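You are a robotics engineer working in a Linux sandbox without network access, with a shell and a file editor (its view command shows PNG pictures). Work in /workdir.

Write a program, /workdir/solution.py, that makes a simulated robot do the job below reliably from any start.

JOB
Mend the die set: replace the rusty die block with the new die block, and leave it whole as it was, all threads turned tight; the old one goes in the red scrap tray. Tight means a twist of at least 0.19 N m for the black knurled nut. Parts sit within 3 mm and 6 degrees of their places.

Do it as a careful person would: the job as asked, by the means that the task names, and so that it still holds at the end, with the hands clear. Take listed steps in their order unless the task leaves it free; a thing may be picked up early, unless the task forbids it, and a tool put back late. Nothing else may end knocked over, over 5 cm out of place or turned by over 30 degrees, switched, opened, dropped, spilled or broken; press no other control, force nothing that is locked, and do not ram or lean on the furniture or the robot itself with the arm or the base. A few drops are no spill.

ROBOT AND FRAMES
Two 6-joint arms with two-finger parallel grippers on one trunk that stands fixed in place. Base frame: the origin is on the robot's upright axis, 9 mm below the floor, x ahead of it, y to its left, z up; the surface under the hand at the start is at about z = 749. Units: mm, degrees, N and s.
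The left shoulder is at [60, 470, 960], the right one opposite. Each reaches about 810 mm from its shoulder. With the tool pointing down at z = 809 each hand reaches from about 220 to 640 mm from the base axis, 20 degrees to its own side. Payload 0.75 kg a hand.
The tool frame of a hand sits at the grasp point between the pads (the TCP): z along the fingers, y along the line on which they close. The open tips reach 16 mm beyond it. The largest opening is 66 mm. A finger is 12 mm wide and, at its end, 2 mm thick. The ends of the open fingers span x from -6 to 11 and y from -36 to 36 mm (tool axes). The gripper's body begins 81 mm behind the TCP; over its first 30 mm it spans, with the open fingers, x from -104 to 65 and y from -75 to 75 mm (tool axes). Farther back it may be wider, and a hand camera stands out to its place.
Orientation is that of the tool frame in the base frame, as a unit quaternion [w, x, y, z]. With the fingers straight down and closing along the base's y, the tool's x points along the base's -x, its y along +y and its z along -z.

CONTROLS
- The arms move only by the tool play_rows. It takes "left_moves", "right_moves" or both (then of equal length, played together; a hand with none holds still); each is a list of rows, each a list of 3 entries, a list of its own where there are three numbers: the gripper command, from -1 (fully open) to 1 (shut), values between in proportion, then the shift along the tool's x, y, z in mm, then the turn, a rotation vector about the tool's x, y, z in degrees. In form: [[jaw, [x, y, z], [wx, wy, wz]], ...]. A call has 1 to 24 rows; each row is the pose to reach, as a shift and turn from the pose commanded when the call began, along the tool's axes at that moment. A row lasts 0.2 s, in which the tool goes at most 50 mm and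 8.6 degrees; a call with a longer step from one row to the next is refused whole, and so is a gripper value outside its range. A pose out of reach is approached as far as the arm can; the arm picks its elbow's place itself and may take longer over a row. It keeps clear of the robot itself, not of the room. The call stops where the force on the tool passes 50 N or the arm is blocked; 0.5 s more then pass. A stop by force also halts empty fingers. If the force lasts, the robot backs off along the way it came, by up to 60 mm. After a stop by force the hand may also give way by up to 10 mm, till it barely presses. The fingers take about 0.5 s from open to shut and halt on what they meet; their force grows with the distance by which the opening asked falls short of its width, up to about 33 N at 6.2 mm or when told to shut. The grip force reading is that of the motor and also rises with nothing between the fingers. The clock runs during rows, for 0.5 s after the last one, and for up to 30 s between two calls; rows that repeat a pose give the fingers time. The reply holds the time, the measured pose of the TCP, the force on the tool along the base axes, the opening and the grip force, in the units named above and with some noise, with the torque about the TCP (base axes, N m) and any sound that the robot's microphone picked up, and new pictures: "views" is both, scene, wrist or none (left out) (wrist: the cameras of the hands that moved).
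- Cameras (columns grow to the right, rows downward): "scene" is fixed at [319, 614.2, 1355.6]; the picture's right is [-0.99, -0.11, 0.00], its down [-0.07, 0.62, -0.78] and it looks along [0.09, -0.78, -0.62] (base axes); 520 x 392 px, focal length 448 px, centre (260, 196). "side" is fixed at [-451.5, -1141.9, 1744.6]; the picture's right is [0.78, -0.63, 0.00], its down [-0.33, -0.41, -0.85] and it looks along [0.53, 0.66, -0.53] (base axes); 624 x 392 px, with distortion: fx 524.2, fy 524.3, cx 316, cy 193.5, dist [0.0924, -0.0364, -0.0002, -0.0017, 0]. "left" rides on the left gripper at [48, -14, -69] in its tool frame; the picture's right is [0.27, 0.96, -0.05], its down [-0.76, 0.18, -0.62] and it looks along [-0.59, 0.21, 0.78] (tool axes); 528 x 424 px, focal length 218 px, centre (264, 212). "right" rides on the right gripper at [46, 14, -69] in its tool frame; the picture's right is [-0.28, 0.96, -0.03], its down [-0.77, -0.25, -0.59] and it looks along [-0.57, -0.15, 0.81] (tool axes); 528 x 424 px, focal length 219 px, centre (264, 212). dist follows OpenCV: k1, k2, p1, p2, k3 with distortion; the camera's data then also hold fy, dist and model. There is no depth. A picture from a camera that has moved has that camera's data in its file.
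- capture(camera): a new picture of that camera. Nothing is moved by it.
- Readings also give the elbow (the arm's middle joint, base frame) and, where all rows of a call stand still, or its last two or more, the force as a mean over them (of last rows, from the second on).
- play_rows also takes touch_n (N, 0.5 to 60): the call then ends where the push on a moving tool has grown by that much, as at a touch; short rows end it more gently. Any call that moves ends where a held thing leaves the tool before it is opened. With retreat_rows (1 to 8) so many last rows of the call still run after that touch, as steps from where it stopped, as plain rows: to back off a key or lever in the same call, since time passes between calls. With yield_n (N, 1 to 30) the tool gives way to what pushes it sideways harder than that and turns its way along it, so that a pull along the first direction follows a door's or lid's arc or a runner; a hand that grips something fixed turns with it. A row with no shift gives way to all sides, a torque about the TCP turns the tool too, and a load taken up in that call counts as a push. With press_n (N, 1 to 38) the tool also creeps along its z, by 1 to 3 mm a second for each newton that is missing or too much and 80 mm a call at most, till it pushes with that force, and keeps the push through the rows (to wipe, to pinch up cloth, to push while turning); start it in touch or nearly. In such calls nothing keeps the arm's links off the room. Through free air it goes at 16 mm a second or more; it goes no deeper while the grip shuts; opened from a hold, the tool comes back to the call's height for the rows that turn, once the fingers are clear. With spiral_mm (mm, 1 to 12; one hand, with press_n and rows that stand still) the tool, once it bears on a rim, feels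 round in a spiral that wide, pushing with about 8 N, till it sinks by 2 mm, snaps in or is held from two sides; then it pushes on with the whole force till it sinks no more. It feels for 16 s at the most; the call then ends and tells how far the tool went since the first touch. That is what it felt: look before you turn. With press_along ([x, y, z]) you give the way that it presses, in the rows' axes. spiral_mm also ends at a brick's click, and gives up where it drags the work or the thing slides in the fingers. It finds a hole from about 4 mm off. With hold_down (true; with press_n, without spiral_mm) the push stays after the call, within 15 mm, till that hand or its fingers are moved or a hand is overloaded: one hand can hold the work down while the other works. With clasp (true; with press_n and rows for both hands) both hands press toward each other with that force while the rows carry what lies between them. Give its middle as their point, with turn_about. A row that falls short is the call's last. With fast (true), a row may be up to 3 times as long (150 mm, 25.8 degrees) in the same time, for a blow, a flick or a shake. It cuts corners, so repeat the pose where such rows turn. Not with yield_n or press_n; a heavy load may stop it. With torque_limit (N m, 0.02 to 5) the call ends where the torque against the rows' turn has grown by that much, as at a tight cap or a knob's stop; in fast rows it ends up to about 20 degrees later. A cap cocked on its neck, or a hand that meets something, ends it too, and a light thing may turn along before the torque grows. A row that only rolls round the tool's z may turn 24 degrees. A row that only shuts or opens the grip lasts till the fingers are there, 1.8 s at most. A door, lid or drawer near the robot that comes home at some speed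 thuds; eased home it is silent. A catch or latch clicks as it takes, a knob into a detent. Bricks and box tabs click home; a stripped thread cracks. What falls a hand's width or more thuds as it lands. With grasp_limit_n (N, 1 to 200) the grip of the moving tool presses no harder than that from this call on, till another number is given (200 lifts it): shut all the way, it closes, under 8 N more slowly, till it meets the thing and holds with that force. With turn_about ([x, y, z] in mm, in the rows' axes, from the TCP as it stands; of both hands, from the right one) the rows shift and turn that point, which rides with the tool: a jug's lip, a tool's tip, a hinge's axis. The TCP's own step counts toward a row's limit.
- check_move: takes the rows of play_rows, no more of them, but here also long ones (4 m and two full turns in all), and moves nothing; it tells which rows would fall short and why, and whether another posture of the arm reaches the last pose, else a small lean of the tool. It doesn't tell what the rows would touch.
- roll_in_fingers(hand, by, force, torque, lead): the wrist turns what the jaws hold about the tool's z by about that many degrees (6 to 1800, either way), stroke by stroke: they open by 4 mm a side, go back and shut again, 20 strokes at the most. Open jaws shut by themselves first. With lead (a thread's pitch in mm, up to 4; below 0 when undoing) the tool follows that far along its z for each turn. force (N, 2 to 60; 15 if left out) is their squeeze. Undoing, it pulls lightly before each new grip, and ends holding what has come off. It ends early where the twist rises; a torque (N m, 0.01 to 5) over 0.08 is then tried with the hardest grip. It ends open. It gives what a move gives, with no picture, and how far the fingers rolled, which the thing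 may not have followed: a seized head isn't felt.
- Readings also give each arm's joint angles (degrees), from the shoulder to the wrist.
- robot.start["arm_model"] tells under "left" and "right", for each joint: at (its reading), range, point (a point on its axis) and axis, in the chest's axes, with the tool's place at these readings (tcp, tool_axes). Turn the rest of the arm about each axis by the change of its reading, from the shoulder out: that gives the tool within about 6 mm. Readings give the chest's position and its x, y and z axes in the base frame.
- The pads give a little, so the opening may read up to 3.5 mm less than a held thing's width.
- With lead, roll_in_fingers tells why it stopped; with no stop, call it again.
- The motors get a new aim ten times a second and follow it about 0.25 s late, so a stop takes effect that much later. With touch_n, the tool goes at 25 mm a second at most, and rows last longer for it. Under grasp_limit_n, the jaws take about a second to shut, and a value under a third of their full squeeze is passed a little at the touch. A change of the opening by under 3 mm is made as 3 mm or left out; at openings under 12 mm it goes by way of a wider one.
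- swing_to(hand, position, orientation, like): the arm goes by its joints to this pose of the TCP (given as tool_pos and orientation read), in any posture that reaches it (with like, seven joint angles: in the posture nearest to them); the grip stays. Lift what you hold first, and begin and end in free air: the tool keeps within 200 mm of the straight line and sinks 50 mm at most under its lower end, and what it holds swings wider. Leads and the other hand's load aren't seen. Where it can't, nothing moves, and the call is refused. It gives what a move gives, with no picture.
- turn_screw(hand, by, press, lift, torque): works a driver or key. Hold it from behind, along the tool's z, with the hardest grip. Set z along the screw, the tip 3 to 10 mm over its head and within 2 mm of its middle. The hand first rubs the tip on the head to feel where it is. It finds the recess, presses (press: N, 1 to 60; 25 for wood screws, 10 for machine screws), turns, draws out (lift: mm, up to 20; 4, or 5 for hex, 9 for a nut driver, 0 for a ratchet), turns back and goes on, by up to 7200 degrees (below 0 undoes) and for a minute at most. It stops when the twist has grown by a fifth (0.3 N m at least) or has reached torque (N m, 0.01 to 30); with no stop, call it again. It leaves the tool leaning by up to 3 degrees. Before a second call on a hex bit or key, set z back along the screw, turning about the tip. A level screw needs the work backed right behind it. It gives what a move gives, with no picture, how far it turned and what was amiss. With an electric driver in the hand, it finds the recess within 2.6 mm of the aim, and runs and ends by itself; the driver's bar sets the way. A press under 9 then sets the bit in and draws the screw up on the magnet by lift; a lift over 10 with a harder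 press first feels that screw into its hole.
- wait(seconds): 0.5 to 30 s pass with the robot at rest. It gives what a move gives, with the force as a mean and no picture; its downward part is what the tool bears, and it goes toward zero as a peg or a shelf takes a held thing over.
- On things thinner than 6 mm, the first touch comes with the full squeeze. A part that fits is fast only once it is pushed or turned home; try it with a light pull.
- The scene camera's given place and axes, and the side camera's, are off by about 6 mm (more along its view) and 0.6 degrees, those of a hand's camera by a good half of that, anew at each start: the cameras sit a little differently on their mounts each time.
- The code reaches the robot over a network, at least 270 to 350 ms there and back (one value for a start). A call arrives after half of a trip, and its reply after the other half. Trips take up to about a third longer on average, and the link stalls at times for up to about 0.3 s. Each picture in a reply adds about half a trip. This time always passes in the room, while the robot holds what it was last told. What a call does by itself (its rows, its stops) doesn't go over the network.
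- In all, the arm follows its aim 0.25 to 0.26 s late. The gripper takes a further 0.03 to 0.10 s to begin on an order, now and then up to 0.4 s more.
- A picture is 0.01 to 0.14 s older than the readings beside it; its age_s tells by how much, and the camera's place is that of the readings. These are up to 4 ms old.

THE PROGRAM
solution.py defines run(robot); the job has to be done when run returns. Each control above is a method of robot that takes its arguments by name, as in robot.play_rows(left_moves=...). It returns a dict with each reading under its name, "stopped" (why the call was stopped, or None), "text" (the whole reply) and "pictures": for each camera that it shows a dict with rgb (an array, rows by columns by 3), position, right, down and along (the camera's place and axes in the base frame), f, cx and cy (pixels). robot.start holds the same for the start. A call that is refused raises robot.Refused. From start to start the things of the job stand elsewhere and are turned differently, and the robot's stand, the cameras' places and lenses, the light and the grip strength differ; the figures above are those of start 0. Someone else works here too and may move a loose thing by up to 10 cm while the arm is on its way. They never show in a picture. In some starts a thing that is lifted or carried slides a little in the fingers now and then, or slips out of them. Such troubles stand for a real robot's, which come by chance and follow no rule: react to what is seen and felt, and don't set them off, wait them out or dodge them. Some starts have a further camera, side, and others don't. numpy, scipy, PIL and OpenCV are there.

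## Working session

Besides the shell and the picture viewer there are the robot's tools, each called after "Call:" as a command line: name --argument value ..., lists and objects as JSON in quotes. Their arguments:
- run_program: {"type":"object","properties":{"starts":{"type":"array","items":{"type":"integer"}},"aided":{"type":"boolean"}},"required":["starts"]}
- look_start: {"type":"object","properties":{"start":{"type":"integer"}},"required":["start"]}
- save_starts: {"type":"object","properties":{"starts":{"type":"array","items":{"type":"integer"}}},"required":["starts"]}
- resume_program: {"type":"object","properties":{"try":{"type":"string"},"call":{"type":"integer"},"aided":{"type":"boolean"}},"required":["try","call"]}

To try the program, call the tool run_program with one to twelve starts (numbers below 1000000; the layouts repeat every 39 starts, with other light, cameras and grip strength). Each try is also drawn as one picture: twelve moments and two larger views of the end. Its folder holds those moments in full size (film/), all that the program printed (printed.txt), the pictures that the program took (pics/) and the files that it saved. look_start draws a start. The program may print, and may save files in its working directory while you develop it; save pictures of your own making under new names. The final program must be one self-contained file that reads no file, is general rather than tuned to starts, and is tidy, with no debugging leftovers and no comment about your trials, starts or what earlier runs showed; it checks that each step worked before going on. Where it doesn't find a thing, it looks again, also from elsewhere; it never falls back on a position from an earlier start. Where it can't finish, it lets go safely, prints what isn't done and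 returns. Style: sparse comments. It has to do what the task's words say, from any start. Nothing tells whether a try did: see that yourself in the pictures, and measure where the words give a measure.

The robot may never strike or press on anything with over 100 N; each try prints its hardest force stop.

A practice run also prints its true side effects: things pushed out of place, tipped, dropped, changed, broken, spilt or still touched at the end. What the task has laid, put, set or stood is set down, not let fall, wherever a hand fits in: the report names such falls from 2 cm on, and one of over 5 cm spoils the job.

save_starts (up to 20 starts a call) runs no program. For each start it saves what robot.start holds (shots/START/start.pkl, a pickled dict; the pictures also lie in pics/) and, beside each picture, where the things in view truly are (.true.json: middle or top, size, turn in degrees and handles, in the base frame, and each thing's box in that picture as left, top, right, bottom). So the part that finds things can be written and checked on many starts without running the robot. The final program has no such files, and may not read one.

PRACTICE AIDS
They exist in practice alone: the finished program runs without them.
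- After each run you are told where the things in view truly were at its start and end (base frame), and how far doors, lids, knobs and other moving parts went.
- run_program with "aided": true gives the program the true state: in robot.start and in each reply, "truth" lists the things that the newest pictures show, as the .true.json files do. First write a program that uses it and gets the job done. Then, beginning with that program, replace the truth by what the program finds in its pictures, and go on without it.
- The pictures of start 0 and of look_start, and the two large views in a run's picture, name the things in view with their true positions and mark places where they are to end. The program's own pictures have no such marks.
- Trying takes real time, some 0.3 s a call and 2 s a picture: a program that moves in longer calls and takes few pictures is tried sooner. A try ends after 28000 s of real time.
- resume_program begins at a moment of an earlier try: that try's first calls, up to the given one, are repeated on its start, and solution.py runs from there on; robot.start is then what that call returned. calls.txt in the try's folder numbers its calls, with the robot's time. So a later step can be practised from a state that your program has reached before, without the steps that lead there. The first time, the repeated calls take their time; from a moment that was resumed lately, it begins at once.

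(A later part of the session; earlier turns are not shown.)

```bash
cd /workdir && cat dev/p1_geom.py dev/p2_parts.py
```

```text
"""Replace the rusty die block of a die set, guided by the wrist cameras."""
import cv2
import numpy as np
from numpy.linalg import inv, norm
from scipy.spatial.transform import Rotation

UP = np.array([0.0, 0.0, 1.0])


# ---------------------------------------------------------------- geometry

def rot(vector):
    return cv2.Rodrigues(np.radians(np.asarray(vector, float)))[0]


def rot_y(angle):
    return rot([0, angle, 0])


def rot_z(angle):
    return rot([0, 0, angle])


def rotvec(R):
    return Rotation.from_matrix(R[:3, :3]).as_rotvec(degrees=True)


def frame(p=(0, 0, 0), R=None):
    T = np.eye(4)
    T[:3, 3] = p
    if R is not None:
        T[:3, :3] = R[:3, :3]
    return T


def nudge(T, d):
    """T shifted by d[:3] and turned about its own origin by d[3:]."""
    return frame(T[:3, 3] + d[:3], rot(d[3:]) @ T[:3, :3])


def shifted(T, d):
    return frame(T[:3, 3] + d, T)


def apply(T, points):
    return np.asarray(points, float) @ T[:3, :3].T + T[:3, 3]


def difference(A, B):
    return np.r_[A[:3, 3] - B[:3, 3], rotvec(A[:3, :3] @ B[:3, :3].T)]


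def unit(v):
    return v / np.maximum(norm(v, axis=-1, keepdims=True), 1e-9)


def heading(v):
    return np.degrees(np.arctan2(v[1], v[0]))


def wrap(angle, period=360):
    return (angle + period / 2) % period - period / 2


def tilt(T):
    return np.degrees(np.arccos(np.clip(abs(T[2, 2]), 0, 1)))


class Box:
    def __init__(self, length, width, z0, z1, y=0.0):
        self.lo = np.array([-length / 2, y - width / 2, z0])
        self.hi = np.array([length / 2, y + width / 2, z1])

    def hit(self, eye, rays):
        a, b = (self.lo - eye) / rays, (self.hi - eye) / rays
        near, far = np.minimum(a, b).max(1), np.maximum(a, b).min(1)
        return np.where((near < far) & (far > 0), near, np.inf)

    def edges(self, eye, top_only):
        """Points on the outline as seen from eye, their tangents, and a point within."""
        facing = np.array([eye < self.lo, eye > self.hi])
        middle = (self.lo + self.hi) / 2
        if top_only:
            facing &= np.array([[0, 0, 0], [0, 0, 1]], bool)
            middle[2] = self.hi[2]
        ends = np.array([self.lo, self.hi])
        points, tangents = [np.zeros((0, 3))], [np.zeros((0, 3))]
        for a, b, c in ((0, 1, 2), (1, 2, 0), (2, 0, 1)):
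            length = self.hi[a] - self.lo[a]
            count = int(max(length / 4, min(length / 2, 10)))
            for i, j in ((0, 0), (0, 1), (1, 0), (1, 1)):
                if facing[i, b] != facing[j, c]:
                    p = np.zeros((count, 3))
                    p[:, a] = np.linspace(self.lo[a] + 2.5, self.hi[a] - 2.5, count)
                    p[:, b], p[:, c] = ends[i, b], ends[j, c]
                    points.append(p)
                    tangents.append(np.tile(np.eye(3)[a], (count, 1)))
        return np.vstack(points), np.vstack(tangents), middle


class Cylinder:
    def __init__(self, diameter, z0, z1, x=0.0):
        self.r, self.z0, self.z1 = diameter / 2, z0, z1
        self.foot = np.array([x, 0.0, 0.0])

    def hit(self, eye, rays):
        o = eye - self.foot
        a, b = (rays[:, :2] ** 2).sum(1), rays[:, :2] @ o[:2]
        square = b * b - a * (o[:2] @ o[:2] - self.r ** 2)
        root = np.sqrt(np.maximum(square, 0))
        u, v = (self.z0 - o[2]) / rays[:, 2], (self.z1 - o[2]) / rays[:, 2]
        near = np.maximum((-b - root) / a, np.minimum(u, v))
        far = np.minimum((-b + root) / a, np.maximum(u, v))
        return np.where((square > 0) & (near < far) & (far > 0), near, np.inf)

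    def edges(self, eye, top_only):
        o = eye - self.foot
        angles = np.linspace(0, 2 * np.pi, int(12 + 2 * self.r), endpoint=False)
        out = np.c_[np.cos(angles), np.sin(angles), 0 * angles]
        if top_only:
            out = out[:len(out) * int(o[2] > self.z1)]
            top = self.foot + self.z1 * UP
            return top + self.r * out, np.cross(UP, out), top
        points, tangents = [], []
        for z, cap_seen in ((self.z0, o[2] < self.z0), (self.z1, o[2] > self.z1)):
            rim = out[(out @ o > self.r) != cap_seen]
            points.append(self.r * rim + z * UP)
            tangents.append(np.cross(UP, rim))
        if norm(o[:2]) > 1.5 * self.r:
            heights = np.arange(self.z0 + 1, self.z1 - 0.5, 2.0)
            half = np.degrees(np.arccos(self.r / norm(o[:2])))
            for side in (-half, half):
                points.append(self.r * rot_z(heading(o) + side)[:, 0] + np.outer(heights, UP))
                tangents.append(np.tile(UP, (len(heights), 1)))
        return self.foot + np.vstack(points), np.vstack(tangents), self.foot + (self.z0 + self.z1) / 2 * UP


# ---------------------------------------------------------------- the parts

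# Nominal sizes in mm; the common scale of all parts is measured.
STUDS = (-54.0, 54.0)
PINS = (-108.0, 0.0, 108.0)
SOLE_TOP, STUD_TOP = 10.0, 56.2
BLOCK_HEIGHT, RETAINER_HEIGHT, NUT_HEIGHT = 15.0, 9.0, 15.0
RETAINER_SEAT = 41.8
NUT_SEAT = RETAINER_SEAT + RETAINER_HEIGHT
PIN_HEAD, PIN_SHANK = 16.0, 14.0

# Mixes of red, green and blue in which a face outshines its surroundings.
DARK = (0.0, -0.7, -0.3)
BLUE = (-0.5, 0.0, 1.0)
STEEL = (0.0, 0.0, 1.0)
RUST = (1.0, -1.4, 0.0)
BRASS = (0.3, 1.0, -0.9)
LABEL = (0.5, 0.5, 0.0)
RED = (1.0, -1.0, 0.0)

# Least and greatest ratios of red to green and of blue to green.
GREYS = ((0.65, 0.82), (1.25, 1.35))
BLUES = ((0.0, 1.2), (0.9, 9.0))
BROWNS = ((1.3, 0.2), (2.8, 0.95))
YELLOWS = ((0.9, 0.0), (1.6, 0.7))
REDS = ((1.7, 0.3), (99.0, 9.0))


class Outline:
    def __init__(self, solid, tone, top_only=False, hole=False):
        self.solid, self.top_only, self.hole = solid, top_only or hole, hole
        self.tone = np.float32(tone) * (-1 if hole else 1)


class Part:
    """A rigid thing, placed relative to the table, another part or a hand."""

    def __init__(self, name, size, colours, solids, outlines):
        self.name, self.size, self.colours = name, np.array(size, float), np.array(colours)
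        self.solids, self.outlines = solids, outlines
        self.round = size[0] == size[1]
        self.parent = self.origin = None


def holes(places, diameter, z, tone):
    return [Outline(Cylinder(diameter, z, z, x), tone, hole=True) for x in places]


def make_sole():
    plate = Box(283.4, 71.8, 0, SOLE_TOP)
    label = Box(84.5, 12.6, SOLE_TOP, SOLE_TOP + 0.3, y=-24.8)
    studs = [Cylinder(10.6, SOLE_TOP, RETAINER_SEAT, x) for x in STUDS]
    tips = [Cylinder(6, RETAINER_SEAT, STUD_TOP, x) for x in STUDS]
    return Part("die set", (284, 72, SOLE_TOP), GREYS, [plate] + studs + tips,
                [Outline(plate, DARK), Outline(label, LABEL, top_only=True)])


def make_block(name, colours, tone, top_only):
    bar = Box(236, 22, 0, BLOCK_HEIGHT)
    bright = np.maximum(tone, 0)
    bores = holes(STUDS, 11.5, BLOCK_HEIGHT, bright) + holes(PINS, 6.8, BLOCK_HEIGHT, bright)
    return Part(name, (236, 22, BLOCK_HEIGHT), colours, [bar], [Outline(bar, tone, top_only)] + bores)


def make_retainer():
    bar = Box(244, 22.3, 0, RETAINER_HEIGHT)
    return Part("retainer", (244, 22, RETAINER_HEIGHT), BLUES, [bar],
                [Outline(bar, BLUE, top_only=True)] + holes(STUDS, 6.6, RETAINER_HEIGHT, STEEL))


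def make_nut():
    body = Cylinder(25.7, 3, NUT_HEIGHT)
    return Part("nut", (26, 26, NUT_HEIGHT), GREYS, [body],
                [Outline(body, DARK)] + holes([0], 6.2, NUT_HEIGHT, (0.4, 0.4, 0.4)))


def make_pin():
    head, shank = Cylinder(13, 0, PIN_HEAD), Cylinder(6.2, -PIN_SHANK, 0)
    return Part("punch pin", (13, 13, PIN_HEAD), YELLOWS, [head, shank], [Outline(head, BRASS, top_only=True)])


def make_tray():
    shell = Box(290, 130, 0, 35)
    return Part("scrap tray", (290, 130, 35), REDS, [], [Outline(shell, RED)])
```

```bash
cd /workdir && cat dev/p3_vision.py
```

```text
# ---------------------------------------------------------------- seeing

TIP_Z = 16.0
FINGER_HULLS = (
    [[-1, 0, 16], [9, 0, 16], [9, 2, 16], [-1, 2, 16], [20, 26, -40], [20, 5, -40], [-25, 6, -50], [-22, 30, -50]],
    [[x, y, z] for x, z in ((18, -30), (27, -42), (27, -54), (15, -66), (-25, -66), (-25, -50)) for y in (3, 36)],
)


def finger_outline(gap, camera_side):
    """Points on the fingers' silhouettes in the tool frame, their tangents, and points within."""
    points, tangents, within = [], [], []
    for side in (-1, 1):
        near = side * camera_side > 0
        front, back = np.array([9.0, gap / 2, TIP_Z]), np.array([-0.7, gap / 2, TIP_Z])
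        lines = ((front + [0, 0.57 if near else -0.42, 0], [0.2, 0.435 if near else 0.45, -1], 1.4, 28),
                 (back - [0, 0.25 if near else 0.42, 0], [-0.374, 0.105, -1] if near else [-0.36, 0.1, -1], 2, 40),
                 (back, [1, 0, 0], 1.9, 7.8))
        mirror = np.array([1, side, 1])
        for start, along, first, last in lines:
            for t in np.linspace(first, last, 16):
                points.append((start + t * np.array(along)) * mirror)
                tangents.append(along * mirror)
                within.append([2, side * (gap / 2 + 5), -5])
    return np.array(points), np.array(tangents, float), np.array(within)


class View:
    """A picture, with the readings of the hand that took it."""

    def __init__(self, picture, hand):
        self.rgb = picture["rgb"]
        self.image = cv2.GaussianBlur(np.float32(self.rgb / hand.cast), (0, 0), 0.7)
        self.f = picture["f"]
        self.centre = np.array([picture["cx"], picture["cy"]]) - 0.5
        self.given = frame(picture["position"], np.array([picture[a] for a in ("right", "down", "along")]).T)
        self.hand, self.joints, self.gap = hand, hand.joints, hand.gap
        self.covered = np.zeros(self.rgb.shape[:2], np.uint8)

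    def pixels(self, points):
        return points[..., :2] / np.maximum(points[..., 2:], 3.0) * self.f + self.centre

    def rays(self, pixels):
        return np.c_[(pixels - self.centre) / self.f, np.ones(len(pixels))]

    def mask_fingers(self, mount):
        self.covered[:] = 0
        for side in (-1, 1):
            for hull in FINGER_HULLS:
                corners = (np.array(hull) + [0, self.gap / 2, 0]) * [1, side, 1]
                outline = cv2.convexHull(self.pixels(apply(inv(mount), corners)).round().astype(np.int32))
                cv2.fillConvexPoly(self.covered, outline, 1)
        self.covered = cv2.dilate(self.covered, np.ones((5, 5), np.uint8))

    def cast(self):
        """The camera's colour cast, from the slightly warm grey of the fingers."""
        colours = self.image[cv2.erode(self.covered, np.ones((25, 25))) > 0]
        colours = colours[colours.sum(1) > np.median(colours.sum(1))]
        return np.median(colours / colours[:, 1:2], 0) * [1, 1, 1.1]

    def shows(self, pixels):
        height, width = self.covered.shape
        ok = ((pixels > 3) & (pixels < [width - 4, height - 4])).all(1)
        at = pixels[ok].round().astype(int)
        ok[ok] = self.covered[at[:, 1], at[:, 0]] == 0
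        return ok

    def outward(self, T, points, tangents, within):
        """Pixels of outline points and the outline's outward normals there."""
        at = self.pixels(apply(T, points))
        along = unit(self.pixels(apply(T, points + 0.01 * tangents)) - at)
        normals = np.c_[-along[:, 1], along[:, 0]]
        inward = self.pixels(apply(T, points + 0.01 * (within - points))) - at
        return at, normals * -np.sign((normals * inward).sum(1))[:, None]

    def steps(self, at, normals, tone, reach, ceiling=None):
        """Offset along each normal at which the tone falls most sharply, and by how much."""
        reach = np.broadcast_to(reach, len(at))[:, None]
        offsets = np.arange(-np.ceil(reach.max()) - 1, np.ceil(reach.max()) + 1.01, 0.5)
        along = np.c_[-normals[:, 1], normals[:, 0]]
        profile = 0
        for side in (-1, 0, 1):
            grid = ((at + side * along)[:, None] + offsets[:, None] * normals[:, None]).astype(np.float32)
            profile = profile + cv2.remap(self.image, grid, None, cv2.INTER_LINEAR,
                                          borderMode=cv2.BORDER_REPLICATE) @ tone / 3
        if ceiling:
            profile = np.maximum(profile, -ceiling)
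        hidden = cv2.remap(self.covered, grid, None, cv2.INTER_NEAREST)[:, 1:-1]
        fall, offsets = profile[:, :-2] - profile[:, 2:], offsets[1:-1]
        peak = np.zeros(fall.shape, bool)
        peak[:, 1:-1] = (fall[:, 1:-1] >= fall[:, :-2]) & (fall[:, 1:-1] > fall[:, 2:])
        merit = fall * (1 - 0.5 * (offsets / reach) ** 2) * (peak & (abs(offsets) <= reach) & (hidden == 0))
        rows, best = np.arange(len(at)), merit[:, 1:-1].argmax(1) + 1
        a, b, c = fall[rows, best - 1], fall[rows, best], fall[rows, best + 1]
        fine = 0.25 * np.clip((c - a) / np.maximum(2 * b - a - c, 1e-3), -1, 1)
        return offsets[best] + fine, b * (merit[rows, best] > 0)


class Belief:
    """Joint Gaussian estimate of named groups of numbers."""

    def __init__(self):
        self.x, self.P, self.slots = np.zeros(0), np.zeros((0, 0)), {}

    def __getitem__(self, key):
        return self.x[self.slots[key]]

    def reset(self, key, spread, value=0.0):
        if key not in self.slots:
            self.slots[key] = len(self.x) + np.arange(len(spread))
            self.x, self.P = np.pad(self.x, (0, len(spread))), np.pad(self.P, (0, len(spread)))
        i = self.slots[key]
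        self.x[i] = value
        self.P[i, :] = self.P[:, i] = 0
        self.P[i, i] = np.square(spread)

    def spread(self, key):
        return np.sqrt(self.P.diagonal()[self.slots[key]])

    def loosen(self, key, spread, keep=1.0):
        i = self.slots[key]
        self.x[i] *= keep
        self.P[i, :] *= keep
        self.P[:, i] *= keep
        self.P[i, i] += np.square(spread)

    def observe(self, key, which, misses, spread):
        """Take in that some of a group's numbers are truly greater by these misses."""
        i = self.slots[key][which]
        gain = self.P[:, i] @ inv(self.P[np.ix_(i, i)] + np.diag(np.square(spread)))
        self.x += gain @ misses
        self.P -= gain @ self.P[i]

    def jacobian(self, function, indices):
        base, columns = function(), []
        for i in indices:
            self.x[i] += 1e-4
            columns.append((function() - base) / 1e-4)
            self.x[i] -= 1e-4
        return base, np.stack(columns, -1)

    def snapshot(self):
        return self.x.copy(), self.P.copy()

    def restore(self, snapshot):
        self.x, self.P = snapshot[0].copy(), snapshot[1].copy()


class World:
    """Where the parts and the hands truly are, kept up by fitting outlines to pictures."""

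    def __init__(self):
        self.belief = Belief()
        self.belief.reset("scale", [0.05], 1.0)
        self.belief.reset("table", [12.0], 745.0)
        self.parts = []

    @property
    def scale(self):
        return self.belief["scale"][0]

    @property
    def table(self):
        return self.belief["table"][0]

    def pose(self, part, view=None):
        if part is None:
            return frame(self.table * UP)
        if not isinstance(part, Part):
            return part.pose(view.joints if view is not None and view.hand is part else None)
        local = nudge(part.origin, self.belief[part])
        if isinstance(part.parent, Part):
            local[:3, 3] *= self.scale
        return self.pose(part.parent, view) @ local

    def point(self, part, local):
        return apply(self.pose(part), self.scale * np.asarray(local, float))

    def put(self, part, parent, origin, spread):
        """Place a part anew; an origin on another part is in nominal mm."""
        part.parent, part.origin = parent, origin
        self.belief.reset(part, spread)
        if part not in self.parts:
            self.parts.append(part)

    def hand_over(self, part, parent, spread):
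        self.put(part, parent, inv(self.pose(parent)) @ self.pose(part), spread)

    def seat(self, part, x, z):
        """The pose of a seat on the long axis of a part."""
        return frame(self.point(part, [x, 0, z]), self.pose(part))

    def camera(self, view):
        return view.hand.pose(view.joints) @ view.hand.mount

    def to_camera(self, view, part):
        return inv(self.camera(view)) @ self.pose(part, view) @ np.diag([self.scale] * 3 + [1])

    def unknowns(self, view, part):
        keys = ["scale", "table"] + view.hand.errors
        while isinstance(part, Part):
            keys.append(part)
            part = part.parent
        keys += part.errors if part else []
        return np.unique(np.concatenate([self.belief.slots[key] for key in keys]))

    def visible(self, view, part, transforms):
        """Yields each outline of the part with its unhidden points, their pixels and normals."""
        T = transforms[part]
        for outline in part.outlines:
            points, tangents, within = outline.solid.edges(inv(T)[:3, 3], outline.top_only)
            at, normals = view.outward(T, points, tangents, within)
            depth = apply(T, points)[:, 2]
            ok = view.shows(at) & (depth > 25)
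            points, at, normals, depth = points[ok], at[ok], normals[ok], depth[ok]
            rays = view.rays(np.vstack([at - 1.5 * normals, at + 1.5 * normals]))
            nearest = np.full(len(rays), np.inf)
            for other, S in transforms.items() if len(at) else ():
                back = inv(S)
                for solid in other.solids:
                    if solid is not outline.solid and not (other is part and outline.hole):
                        nearest = np.minimum(nearest, solid.hit(back[:3, 3], rays @ back[:3, :3].T + 1e-12))
            ok = nearest.reshape(2, -1).min(0) > 0.98 * depth
            if ok.any():
                yield outline, points[ok], at[ok], normals[ok]

    def fit(self, view, parts, farthest=25):
        """Update the belief from the parts' outlines; gives each part's matched and visible points."""
        belief = self.belief
        prior, P = belief.snapshot()
        used = np.unique(np.concatenate([self.unknowns(view, part) for part in parts]))
        spread = P[np.ix_(used, used)]
        weight, information, found = inv(spread), None, {}
        for shrink in (1, 0.6, 0.3, 0.15, 0, 0):
            transforms = {part: self.to_camera(view, part) for part in self.parts}
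            rows, misses, widths, owners = [], [], [], []
            found = {part: Match() for part in parts}
            for part in parts:
                own = self.unknowns(view, part)
                outlines = list(self.visible(view, part, transforms))
                if outlines:
                    T, dT = belief.jacobian(lambda: self.to_camera(view, part), own)
                for outline, points, at, normals in outlines:
                    seen = apply(T, points)
                    slope = np.c_[normals, -(normals * seen[:, :2]).sum(1) / seen[:, 2]] * view.f / seen[:, 2:]
                    J = np.zeros((len(at), len(used)))
                    J[:, np.searchsorted(used, own)] = np.einsum(
                        "ni,ijk,nj->nk", slope, dT[:3], np.c_[points, np.ones(len(at))], optimize=True)
                    doubt = np.minimum(2.5 * np.sqrt((J @ spread * J).sum(1)), farthest * view.f / seen[:, 2])
                    reach = np.maximum(2.0, shrink * np.minimum(doubt, 24))
                    offset, strength = view.steps(at, normals, outline.tone, reach)
                    rows.append(J)
                    misses.append(np.where(strength > 2.5, offset, 1e3))
                    widths.append(np.maximum(0.35, reach / 7))
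                    owners.append((part, outline, at))
            if not rows:
                belief.restore((prior, P))
                return found
            J, miss, width = np.vstack(rows), np.concatenate(misses), np.concatenate(widths)
            step = np.zeros(len(used))
            for tolerance in (5, 3, 2, 1.5, 1.5):
                w = 1 / (1 + ((miss - J @ step) / width / tolerance) ** 2) / width ** 2 / 4 * (miss < 1e3)
                information = J.T * w @ J + weight
                step = np.linalg.solve(information, J.T * w @ miss + weight @ (prior - belief.x)[used])
            belief.x[used] += step
            rest = np.split(abs(miss - J @ step), np.cumsum([len(m) for m in misses])[:-1])
            for (part, outline, at), error in zip(owners, rest):
                found[part].add(outline, at, error < 0.9)
        gain = P[:, used] @ weight
        belief.x = prior + gain @ (belief.x - prior)[used]
        P = P - gain @ (spread - inv(information)) @ gain.T
        belief.P = (P + P.T) / 2
        return found

    def riders(self, part):
        """The part and all that sits on it."""
        return [part] + [rider for child in self.parts if child.parent is part for rider in self.riders(child)]

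    def from_above(self, view, corner, shape, cell, height):
        """The picture laid onto a level plane, rows along x and columns along y, and where it is valid."""
        cells = np.indices(shape).reshape(2, -1).T
        points = apply(inv(self.camera(view)), np.c_[corner + cell * cells, np.full(len(cells), self.table + height)])
        pixels = view.pixels(points)
        valid = view.shows(pixels) & (points[:, 2] > 20)
        image = cv2.remap(view.image, np.float32(pixels).reshape(*shape, 2), None, cv2.INTER_LINEAR)
        return image, valid.reshape(shape)

    def candidates(self, view, part, around, radius, rest):
        """Level poses, resting at this height, at which the part's top face would explain edges in the picture."""
        cell = min(2.5, part.size[1] / 9)
        inner = int(radius / cell)
        half = inner + int(0.65 * part.size[0] / cell) + 4
        image, valid = self.from_above(view, around[:2] - cell * half, (2 * half, 2 * half), cell,
                                       rest + self.scale * part.size[2])
        valid = cv2.erode(np.float32(valid), np.ones((5, 5)))
        marks = []
        for outline in part.outlines:
            slopes = np.array(np.gradient(cv2.GaussianBlur(image @ outline.tone, (0, 0), 1.0)))
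            field = -slopes * valid / (np.hypot(*slopes) + 4)
            points, tangents, within = outline.solid.edges(1e4 * UP, True)
            normals = np.cross(tangents, UP)
            normals *= np.sign((normals * (points - within)).sum(1))[:, None]
            marks += [(point, normal, field) for point, normal in zip(points, normals)]
        points, normals, fields = zip(*marks)
        best, yaws = np.full((2 * inner, 2 * inner), -1.0), np.zeros((2 * inner, 2 * inner))
        for size in self.scale * np.array((0.9, 1, 1.1) if self.belief.spread("scale")[0] > 0.02 else (1,)):
            for yaw in [0] if part.round else np.arange(0, 360, 2.0):
                agreement = seen = 0
                starts = (size / cell * np.array(points) @ rot_z(yaw).T).round().astype(int) + half - inner
                for (i, j, _), (x, y, _), field in zip(starts, (normals @ rot_z(yaw).T).tolist(), fields):
                    window = np.s_[i:i + 2 * inner, j:j + 2 * inner]
                    agreement += x * field[0][window] + y * field[1][window]
                    seen += valid[window]
                score = agreement / (seen + 0.5 * len(points))
                yaws[score > best] = yaw
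                best = np.maximum(best, score)
        for _ in range(8):
            peak = np.unravel_index(best.argmax(), best.shape)
            if best[peak] > 0.12:
                yield frame([*(around[:2] + cell * (np.array(peak) - inner)), rest], rot_z(yaws[peak]))
            cv2.circle(best, (int(peak[1]), int(peak[0])), int(0.12 * part.size[0] / cell) + 4, -1, -1)

    def has_colour(self, view, part):
        """Whether a fair share of the part's top face has the part's colour."""
        grid = np.array([[x, y, 1] for x in np.linspace(-0.25, 0.25, 12) for y in (-0.32, 0.32)]) * part.size
        pixels = view.pixels(apply(self.to_camera(view, part), grid * [1 if part.round else 1.8, 1, 1]))
        columns, rows = pixels[view.shows(pixels)].round().astype(int).T
        colours = view.image[rows, columns] + 2
        ratios = colours[:, ::2] / colours[:, 1:2]
        return ((ratios > part.colours[0]) & (ratios < part.colours[1])).all(1).sum() > 0.25 * len(rows)

    def find(self, view, part, around, radius, rest=0.0, least=0.6):
        """Search the picture for a loose part with all that sits on it; the belief changes only if it is found."""
        before = best = self.belief.snapshot(), part.parent, part.origin
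        spread = [20, 20, 8, 7, 5, 4] if rest else [20, 20, 0.1, 0.1, 0.1, 4]
        most = 0
        for pose in list(self.candidates(view, part, np.asarray(around, float), radius, rest)):
            self.belief.restore(before[0])
            self.put(part, None, pose, spread)
            if self.has_colour(view, part):
                found = self.fit(view, self.riders(part), 14)
                merit = sum(match.good - least * match.seen for rider, match in found.items()
                            if rider is part or not rider.round) - 0.05 * part.size[0]
                if merit > most:
                    DEBUG("cand", part.name, pose[:2, 3].round(), round(heading(pose[:, 0])), [(m.seen, round(m.share, 2), m.hole_seen, int(m.hole_good)) for m in found.values()][:2], round(merit))
                    most, best = merit, (self.belief.snapshot(), None, part.origin)
        self.belief.restore(best[0])
        part.parent, part.origin = best[1:]
        return most > 0


class Match:
    """How much of a part's expected outline a picture bears out."""

    def __init__(self):
        self.seen = self.good = self.hole_seen = self.hole_good = 0
        self.marks = []

    def add(self, outline, at, good):
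        self.seen, self.good = self.seen + len(good), self.good + good.sum()
        if outline.hole:
            self.hole_seen, self.hole_good = self.hole_seen + len(good), self.hole_good + good.sum()
        self.marks.append((at, good))

    @property
    def share(self):
        return float(self.good / max(self.seen, 8))


def fit_mount(view, given):
    """The camera's true place on the hand, from the open fingers; also the share of them matched."""
    points, tangents, within = finger_outline(view.gap, given[1, 3])
    spread = np.array([2.5, 2.5, 3.5, 0.25, 0.25, 0.25])
    error = np.zeros(6)

    def project(e):
        return view.pixels(apply(inv(nudge(given, e)), points))

    for reach in (28, 20, 12, 6, 3, 2, 2):
        at, normals = view.outward(inv(nudge(given, error)), points, tangents, within)
        offset, strength = view.steps(at, normals, np.float32([-0.3, -0.55, -0.15]), reach, 75 if reach > 3 else None)
        ok = (strength > 6) & view.shows(at)
        J = np.stack([((project(error + 1e-3 * e) - at) * normals).sum(1) / 1e-3 for e in np.eye(6)], 1)
        width, step = max(0.3, reach / 10), np.zeros(6)
        for tolerance in (5, 3, 1.5, 1.5):
            w = ok / (1 + ((offset - J @ step) / width / tolerance) ** 2) / width ** 2 / 3
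            step = np.linalg.solve(J.T * w @ J + np.diag(spread ** -2), J.T * w @ offset - error / spread ** 2)
        error += step
    good = ok & (abs(offset - J @ step) < 0.6)
    return error, good.reshape(6, -1).mean(1).min()
```

```bash
cd /workdir && cat dev/p4_hand.py dev/p5_plan.py
```

```text
# ---------------------------------------------------------------- the arms

UPPER_ARM = np.array([59.55, 0.0, 300.0])
FOREARM, WRIST_TO_TCP, FULL_GAP = 300.0, 199.8, 66.0
JOINT_LOW = np.array([-170, -100, 16, -100, 8, -166])
JOINT_HIGH = np.array([170, 66.5, 172, 100, 120, 166])
SHOULDER, WRIST = np.eye(6)[1], np.array([0, 0, 0, 1, 1, 1])
SLACK = np.array([0.6, 0.6, 0.8, 0.25, 0.25, 0.15])


class Failure(Exception):
    pass


class Dropped(Failure):
    pass


class Hand:
    """One arm. Poses are true ones; joint angles are those read, mirrored for the left arm."""

    def __init__(self, robot, name, world):
        self.robot, self.name, self.world = robot, name, world
        start = robot.start
        self.shoulder = np.array(start["arm_model"][name]["point"][1]) + np.round(start["chest position"])
        self.errors = [(name, "offsets"), (name, "slack")]
        world.belief.reset(self.errors[0], [1.3, 0.9, 1.0, 3.0, 1.5, 2.5])
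        world.belief.reset(self.errors[1], SLACK)
        self.read(start)
        self.command = self.forward(self.joints)
        self.opening = FULL_GAP
        self.load = None
        self.seen_from = self.joints
        # A moving joint comes to rest at command + sag - band * direction.
        self.sag = np.array([0.0, 0.45, 0.0, 0.0, 0.1, 0.0])
        self.band = np.array([0.18, 1.15, 0.5, 0.12, 0.3, 0.27])
        self.doubt = np.tile(np.diag([0.3, 0.15]) ** 2, (6, 1, 1))
        self.cast = np.ones(3)
        self.given_mount = inv(self.command) @ View(start["pictures"][name], self).given
        self.mount, self.mount_fits = self.given_mount, []
        self.cast = self.view(start["pictures"][name]).cast()

    def forward(self, q):
        upper = rot_z(q[0]) @ rot_y(q[1])
        fore = upper @ rot_y(q[2])
        tool = fore @ rot_z(q[3]) @ rot_y(q[4]) @ rot_z(q[5])
        return frame(self.shoulder + upper @ UPPER_ARM + FOREARM * fore[:, 2] + WRIST_TO_TCP * tool[:, 2], tool)

    def inverse(self, T):
        wrist = T[:3, 3] - WRIST_TO_TCP * T[:3, 2] - self.shoulder
        upper, crook = norm(UPPER_ARM), np.arctan2(UPPER_ARM[0], UPPER_ARM[2])
        bend = np.arccos(np.clip((wrist @ wrist - upper ** 2 - FOREARM ** 2) / (2 * upper * FOREARM), -1, 1))
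        lean = np.arctan2(norm(wrist[:2]), wrist[2]) - np.arctan2(FOREARM * np.sin(bend), upper + FOREARM * np.cos(bend))
        arm = [heading(wrist), np.degrees(lean - crook), np.degrees(bend + crook)]
        R = (rot_z(arm[0]) @ rot_y(arm[1] + arm[2])).T @ T[:3, :3]
        return np.array(arm + [heading(R[:, 2]), np.degrees(np.arccos(np.clip(R[2, 2], -1, 1))),
                               heading([-R[2, 0], R[2, 1]])])

    def pose(self, joints=None):
        belief = self.world.belief
        q = self.joints if joints is None else joints
        return nudge(self.forward(q + belief[self.errors[0]]), belief[self.errors[1]])

    def solve(self, T):
        belief = self.world.belief
        return self.inverse(nudge(T, -belief[self.errors[1]])) - belief[self.errors[0]]

    def margin(self, T):
        """Degrees left to the nearest joint limit at this pose; the elbow is to stay well bent."""
        q = self.solve(T)
        return min((q - JOINT_LOW).min(), (JOINT_HIGH - q).min(), (q[2] - 38) / 2)

    def read(self, reply):
        w, x, y, z = reply[self.name + "_orientation"]
        self.joints = self.inverse(frame(reply[self.name + "_tool_pos"], Rotation.from_quat([x, y, z, w]).as_matrix()))
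        self.gap = reply[self.name + "_finger_gap"]
        self.force = np.array(reply[self.name + "_ft_force"])
        self.moment = np.array(reply[self.name + "_moment"])
        self.reply = reply

    def view(self, picture=None):
        view = View(picture or self.robot.capture(camera=self.name)["pictures"][self.name], self)
        view.joints = self.joints = self.inverse(view.given @ inv(self.given_mount))
        view.gap = self.gap
        if self.gap > FULL_GAP - 2 and len(self.mount_fits) < 8:
            error, share = fit_mount(view, self.given_mount)
            if share > 0.6:
                self.mount_fits.append(error)
                self.mount = nudge(self.given_mount, np.median(self.mount_fits, 0))
        view.mask_fingers(self.mount)
        return self.attend(view)

    def attend(self, view):
        """Forget as much of the arm's slack as its posture has changed since the last picture used."""
        keep = np.exp(-0.02 - norm((view.joints - self.seen_from) * [1, 1, 1, 1, 1, 0.3]) / 40)
        self.world.belief.loosen(self.errors[1], SLACK * np.sqrt(1 - keep ** 2), keep)
        self.seen_from = view.joints
        return view

    def play(self, commands, **options):
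        """Send joint commands as rows, with rows between where a step would be too long."""
        poses, last = [], self.command
        for q in commands:
            goal = self.forward(np.clip(q, JOINT_LOW - 1, JOINT_HIGH + 1))
            d = difference(goal, last)
            only_rolls = norm(d[:3]) < 1e-3 and norm(goal[:3, 2] - last[:3, 2]) < 1e-5
            count = int(max(norm(d[:3]) / 48, norm(d[3:]) / (23 if only_rolls else 8.3))) + 1
            poses += [nudge(last, d * (i + 1) / count) for i in range(count)]
            last = goal
        jaw = float(np.clip(1 - 2 * self.opening / FULL_GAP, -1, 1))
        for first in range(0, len(poses), 24):
            steps = [inv(self.command) @ T for T in poses[first:first + 24]]
            rows = [[jaw, T[:3, 3].tolist(), rotvec(T).tolist()] for T in steps]
            self.read(self.robot.play_rows(**{self.name + "_moves": rows}, **options))
            self.command = self.command @ steps[-1]
            if self.reply["stopped"]:
                self.command = self.forward(self.joints)
                self.doubt[:, 0, 0] += 0.1
                DEBUG("STOP", self.reply["stopped"])
            if self.load is not None and self.gap < 0.4 * self.load.size[1]:
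                raise Dropped(f"the {self.load.name} slipped out of the fingers")
            if self.reply["stopped"]:
                return False
        return True

    def follow(self, path, rest=1, push=0.0, learn=True, **options):
        """Lead the joints along a path, ahead of it by what friction holds back."""
        at, commands = self.joints.copy(), []
        way = np.zeros(6)
        for q in path:
            moving = abs(q - at) > 0.04
            way = np.where(moving, np.sign(q - at), way)
            at = np.where(moving, q, at)
            commands.append(at + way * self.band - self.sag + push)
        before = self.joints
        done = self.play(commands + commands[-1:] * rest, **options)
        if done and learn:
            for j in np.flatnonzero(way):
                stuck = abs(self.joints[j] - before[j]) < 0.06
                h = np.array([1, -way[j]])
                self.doubt[j] += np.diag([0.04, 0.01]) ** 2
                gain = self.doubt[j] @ h / (h @ self.doubt[j] @ h + (0.3 if stuck else 0.15) ** 2)
                self.doubt[j] -= np.outer(gain, h @ self.doubt[j])
                self.sag[j] += gain[0] * (self.joints[j] - at[j])
                self.band[j] += gain[1] * (self.joints[j] - at[j])
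        return done

    def line(self, goal, speed):
        start, end = self.pose(), self.solve(goal)
        way = goal[:3, 3] - start[:3, 3]
        count = int(max(norm(way) / (0.2 * speed), abs(end - self.joints)[3:].max() / 8)) + 1
        path = []
        for t in np.arange(1, count + 1) / count:
            turned = self.pose(self.joints + t * (end - self.joints))
            path.append(self.solve(frame(start[:3, 3] + t * way, turned)))
        return path

    def move(self, goal, speed=150, **options):
        if self.load is not None and not self.load.round:
            self.doubt[1:3, 0, 0] += (norm(difference(goal, self.pose())[:3]) / 400) ** 2
        return self.follow(self.line(goal, speed), **options)

    def correction(self, goal, point):
        """Changes of the shoulder and wrist joints that bring a point of the tool to its place at the goal."""
        tip = frame(point)
        here = self.pose() @ tip
        J = np.stack([difference(self.pose(self.joints + 0.01 * e) @ tip, here) / 0.01 for e in np.eye(6)], 1)
        rows, columns, change = [0, 1, 2, 5], [1, 3, 4, 5], np.zeros(6)
        change[columns] = np.linalg.solve(J[np.ix_(rows, columns)], difference(goal @ tip, here)[rows])
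        return change

    def aim(self, goal, point=TIP_Z * UP, tolerance=0.09):
        """Set the wrist, which sticks least, so that the shoulder alone would take the point to the goal."""
        for _ in range(5):
            change = self.correction(goal, point) * WRIST
            if (abs(change[3:]) < tolerance * np.array([1, 1, 2.5])).all():
                break
            self.follow([self.joints + change])

    def roll(self, angle, step=22, push=0.0, **options):
        """Turn the last joint alone to this angle."""
        start = self.joints - self.sag + push
        turn = angle - self.joints[5]
        count = int(abs(turn) / step) + 1
        return self.play([start + np.eye(6)[5] * turn * i / count for i in range(count + 1)], **options)

    def bearing(self, mm):
        """Joint offsets with which the shoulder would lower a free hand by so much (raise, below 0)."""
        lever = norm(self.pose()[:2, 3] - self.shoulder[:2])
        return SHOULDER * (np.degrees(mm / lever) + np.sign(mm) * self.band[1])

    def grip(self, opening, **options):
        self.opening = opening
        self.follow([self.joints], rest=3, learn=False, **options)



# ---------------------------------------------------------------- room on the table

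REACH = 565.0

# The room that each thing needs, with the fingers round it: discs as x, y and radius.
SOLE_ROOM = [(x, y, 0) for x in np.linspace(-142, 142, 15) for y in (-36, -12, 12, 36)]
BAR_ROOM = [(x, 0, 14) for x in np.linspace(-111, 111, 13)] + [(0, 0, 30)]
NUT_ROOM = [(0, 0, 28)]


def as_place(pose):
    return np.r_[pose[:2, 3], heading(pose[:, 0])]


def spots(places, offsets):
    """Where local offsets lie for each of many places (x, y, yaw), as complex numbers."""
    return places[:, :1] + 1j * places[:, 1:2] + np.exp(1j * np.radians(places[:, 2:])) * np.asarray(offsets)


def stretch(hand, places, offsets):
    return abs(spots(places, offsets) - complex(*hand.shoulder[:2]))


class Table:
    """A map of the bare table, and the choice of places on it."""

    CORNER, SHAPE, CELL = np.array([60.0, -780.0]), (230, 400), 3.0

    def __init__(self, world, views, sole, left, right):
        self.world, self.left, self.right = world, left, right
        self.random = np.random.default_rng(0)
        self.home = as_place(world.pose(sole))
        ring = self.cover(self.home, SOLE_ROOM, 70) & ~self.cover(self.home, SOLE_ROOM, 20)
        layers = []
        for view in views:
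            image, valid = world.from_above(view, self.CORNER, self.SHAPE, self.CELL, 0)
            image = np.log(cv2.GaussianBlur(image, (0, 0), 0.8) + 15)
            smooth = norm(np.hypot(*np.gradient(image, axis=(0, 1))), axis=2) < 0.06
            layers.append((image[..., ::2] - image[..., 1:2], valid & smooth))
        tint = np.median(np.vstack([tints[valid & ring] for tints, valid in layers]), 0)
        bare = np.zeros(self.SHAPE, np.uint8)
        corners = self.cells(spots(self.home[None], world.scale * np.array([142 + 36j, 142 - 36j, -142 - 36j, -142 + 36j])))
        cv2.fillConvexPoly(bare, np.int32(np.vstack(corners[::-1]).T), 1)
        for tints, valid in layers:
            alike = np.uint8(valid & (norm(tints - tint, axis=2) < 0.16))
            count, labels = cv2.connectedComponents(cv2.morphologyEx(alike, cv2.MORPH_OPEN, np.ones((3, 3))), None, 4)
            for patch in (labels == label for label in range(1, count)):
                if (ring & patch).sum() > 20 and norm(np.median(tints[patch], 0) - tint) < 0.07:
                    bare |= patch
        closed = cv2.morphologyEx(bare, cv2.MORPH_CLOSE, cv2.getStructuringElement(cv2.MORPH_ELLIPSE, (9, 9)))
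        self.bare = (bare | closed & self.cover(self.home, SOLE_ROOM, 22)) > 0

    def cells(self, points):
        return tuple(np.clip((values - corner) / self.CELL, 0, size - 1).round().astype(int)
                     for values, corner, size in zip((points.real, points.imag), self.CORNER, self.SHAPE))

    def discs(self, places, room):
        room = self.world.scale * np.array(room)
        return self.cells(spots(places, room[:, 0] + 1j * room[:, 1])), room[:, 2]

    def cover(self, place, room, margin=0.0):
        (rows, columns), radii = self.discs(place[None], room)
        mask = np.zeros(self.SHAPE, np.uint8)
        for row, column, radius in zip(rows[0], columns[0], radii):
            cv2.circle(mask, (int(column), int(row)), round((radius + margin) / self.CELL), 1, -1)
        return mask > 0

    def clearance(self, places, room, taken=()):
        bare = np.uint8(self.bare)
        for place, its_room in taken:
            bare[self.cover(place, its_room)] = 0
        distance = cv2.distanceTransform(bare, cv2.DIST_L2, 5) - cv2.distanceTransform(1 - bare, cv2.DIST_L2, 5)
        cells, radii = self.discs(places, room)
        return (self.CELL * distance[cells] - radii).min(1)

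    def parking(self, room, taken, both_hands):
        """The best place beside the things listed as taken, the die set first, and its merit."""
        places = self.random.uniform([200, -720, -180], [600, 120, 180], (8000, 3))
        for spread in (12, 4, 0):
            merit = 6 * np.minimum(self.clearance(places, room, taken) - 18, 0)
            merit -= 0.2 * norm(places[:, :2] - taken[0][0][:2], axis=1)
            reach = stretch(self.right, places, [0])[:, 0]
            merit -= 10 * np.maximum(reach - REACH - 10, 0) + 10 * np.maximum(280 - reach, 0)
            # The gripper's body must also clear what stands at the back of the table.
            merit += 4 * np.minimum(self.clearance(places + [50, 0, 0], NUT_ROOM), 0) * (places[:, 0] > 440)
            if both_hands:
                merit -= 10 * np.maximum(stretch(self.left, places, [-85, 85]).min(1) - REACH, 0)
                merit -= 10 * np.maximum(stretch(self.right, places, PINS).max(1) - REACH - 45, 0)
            best = places[np.argsort(-merit)[:60]]
            places = np.vstack([best, self.random.normal(np.repeat(best, 30, 0), spread)])
        return best[0], merit.max()

    def arrange(self, sole_place):
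        """Places for the old block, the retainer and the two nuts, and their joint merit."""
        taken, total = [(sole_place, SOLE_ROOM)], 0
        for room in (BAR_ROOM, BAR_ROOM, NUT_ROOM, NUT_ROOM):
            place, merit = self.parking(room, taken, len(taken) == 1)
            taken.append((place, room))
            total += merit
        return [place for place, _ in taken[1:]], total

    def work_place(self, askew):
        """Where to slide the die set so that the right hand reaches all of it and its parts find room."""
        moves = self.random.normal(0, [70, 70, 25], (6000, 3))
        moves[0] = 0
        places = self.home + moves
        merit = -0.3 * norm(moves * [1, 1, 2], axis=1) - 40 * moves.any(1)
        merit -= 10 * np.maximum(stretch(self.right, places, STUDS).max(1) - REACH + 8, 0)
        merit -= 10 * np.maximum(stretch(self.right, places, PINS).max(1) - REACH - 40, 0)
        wrists = [-170, 0, 170]
        merit -= 10 * np.maximum(np.min([np.maximum(stretch(hand, places, wrists), stretch(hand, places[:1], wrists))
                                         for hand in (self.left, self.right)], (0, 2)) - REACH, 0)
        at_home = min(self.clearance(places[:1], SOLE_ROOM)[0], 15)
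        for t in (0.25, 0.5, 0.75, 1.0):
            lack = self.clearance(self.home + t * moves, SOLE_ROOM) - at_home * (1 - t) - 15 * t
            merit += 6 * np.minimum(lack, 0) * moves.any(1)
        if askew:
            outward = np.angle(spots(places, [0])[:, 0] - complex(*self.right.shoulder[:2]), deg=True)
            merit -= 20 * np.maximum(25 - abs(wrap(places[:, 2] - outward, 180)), 0)
        order = np.argsort(-merit)
        shortlist = np.r_[order[:20], order[20:600:20]]
        merit[shortlist] += [self.arrange(place)[1] for place in places[shortlist]]
        return places[shortlist[merit[shortlist].argmax()]]
```

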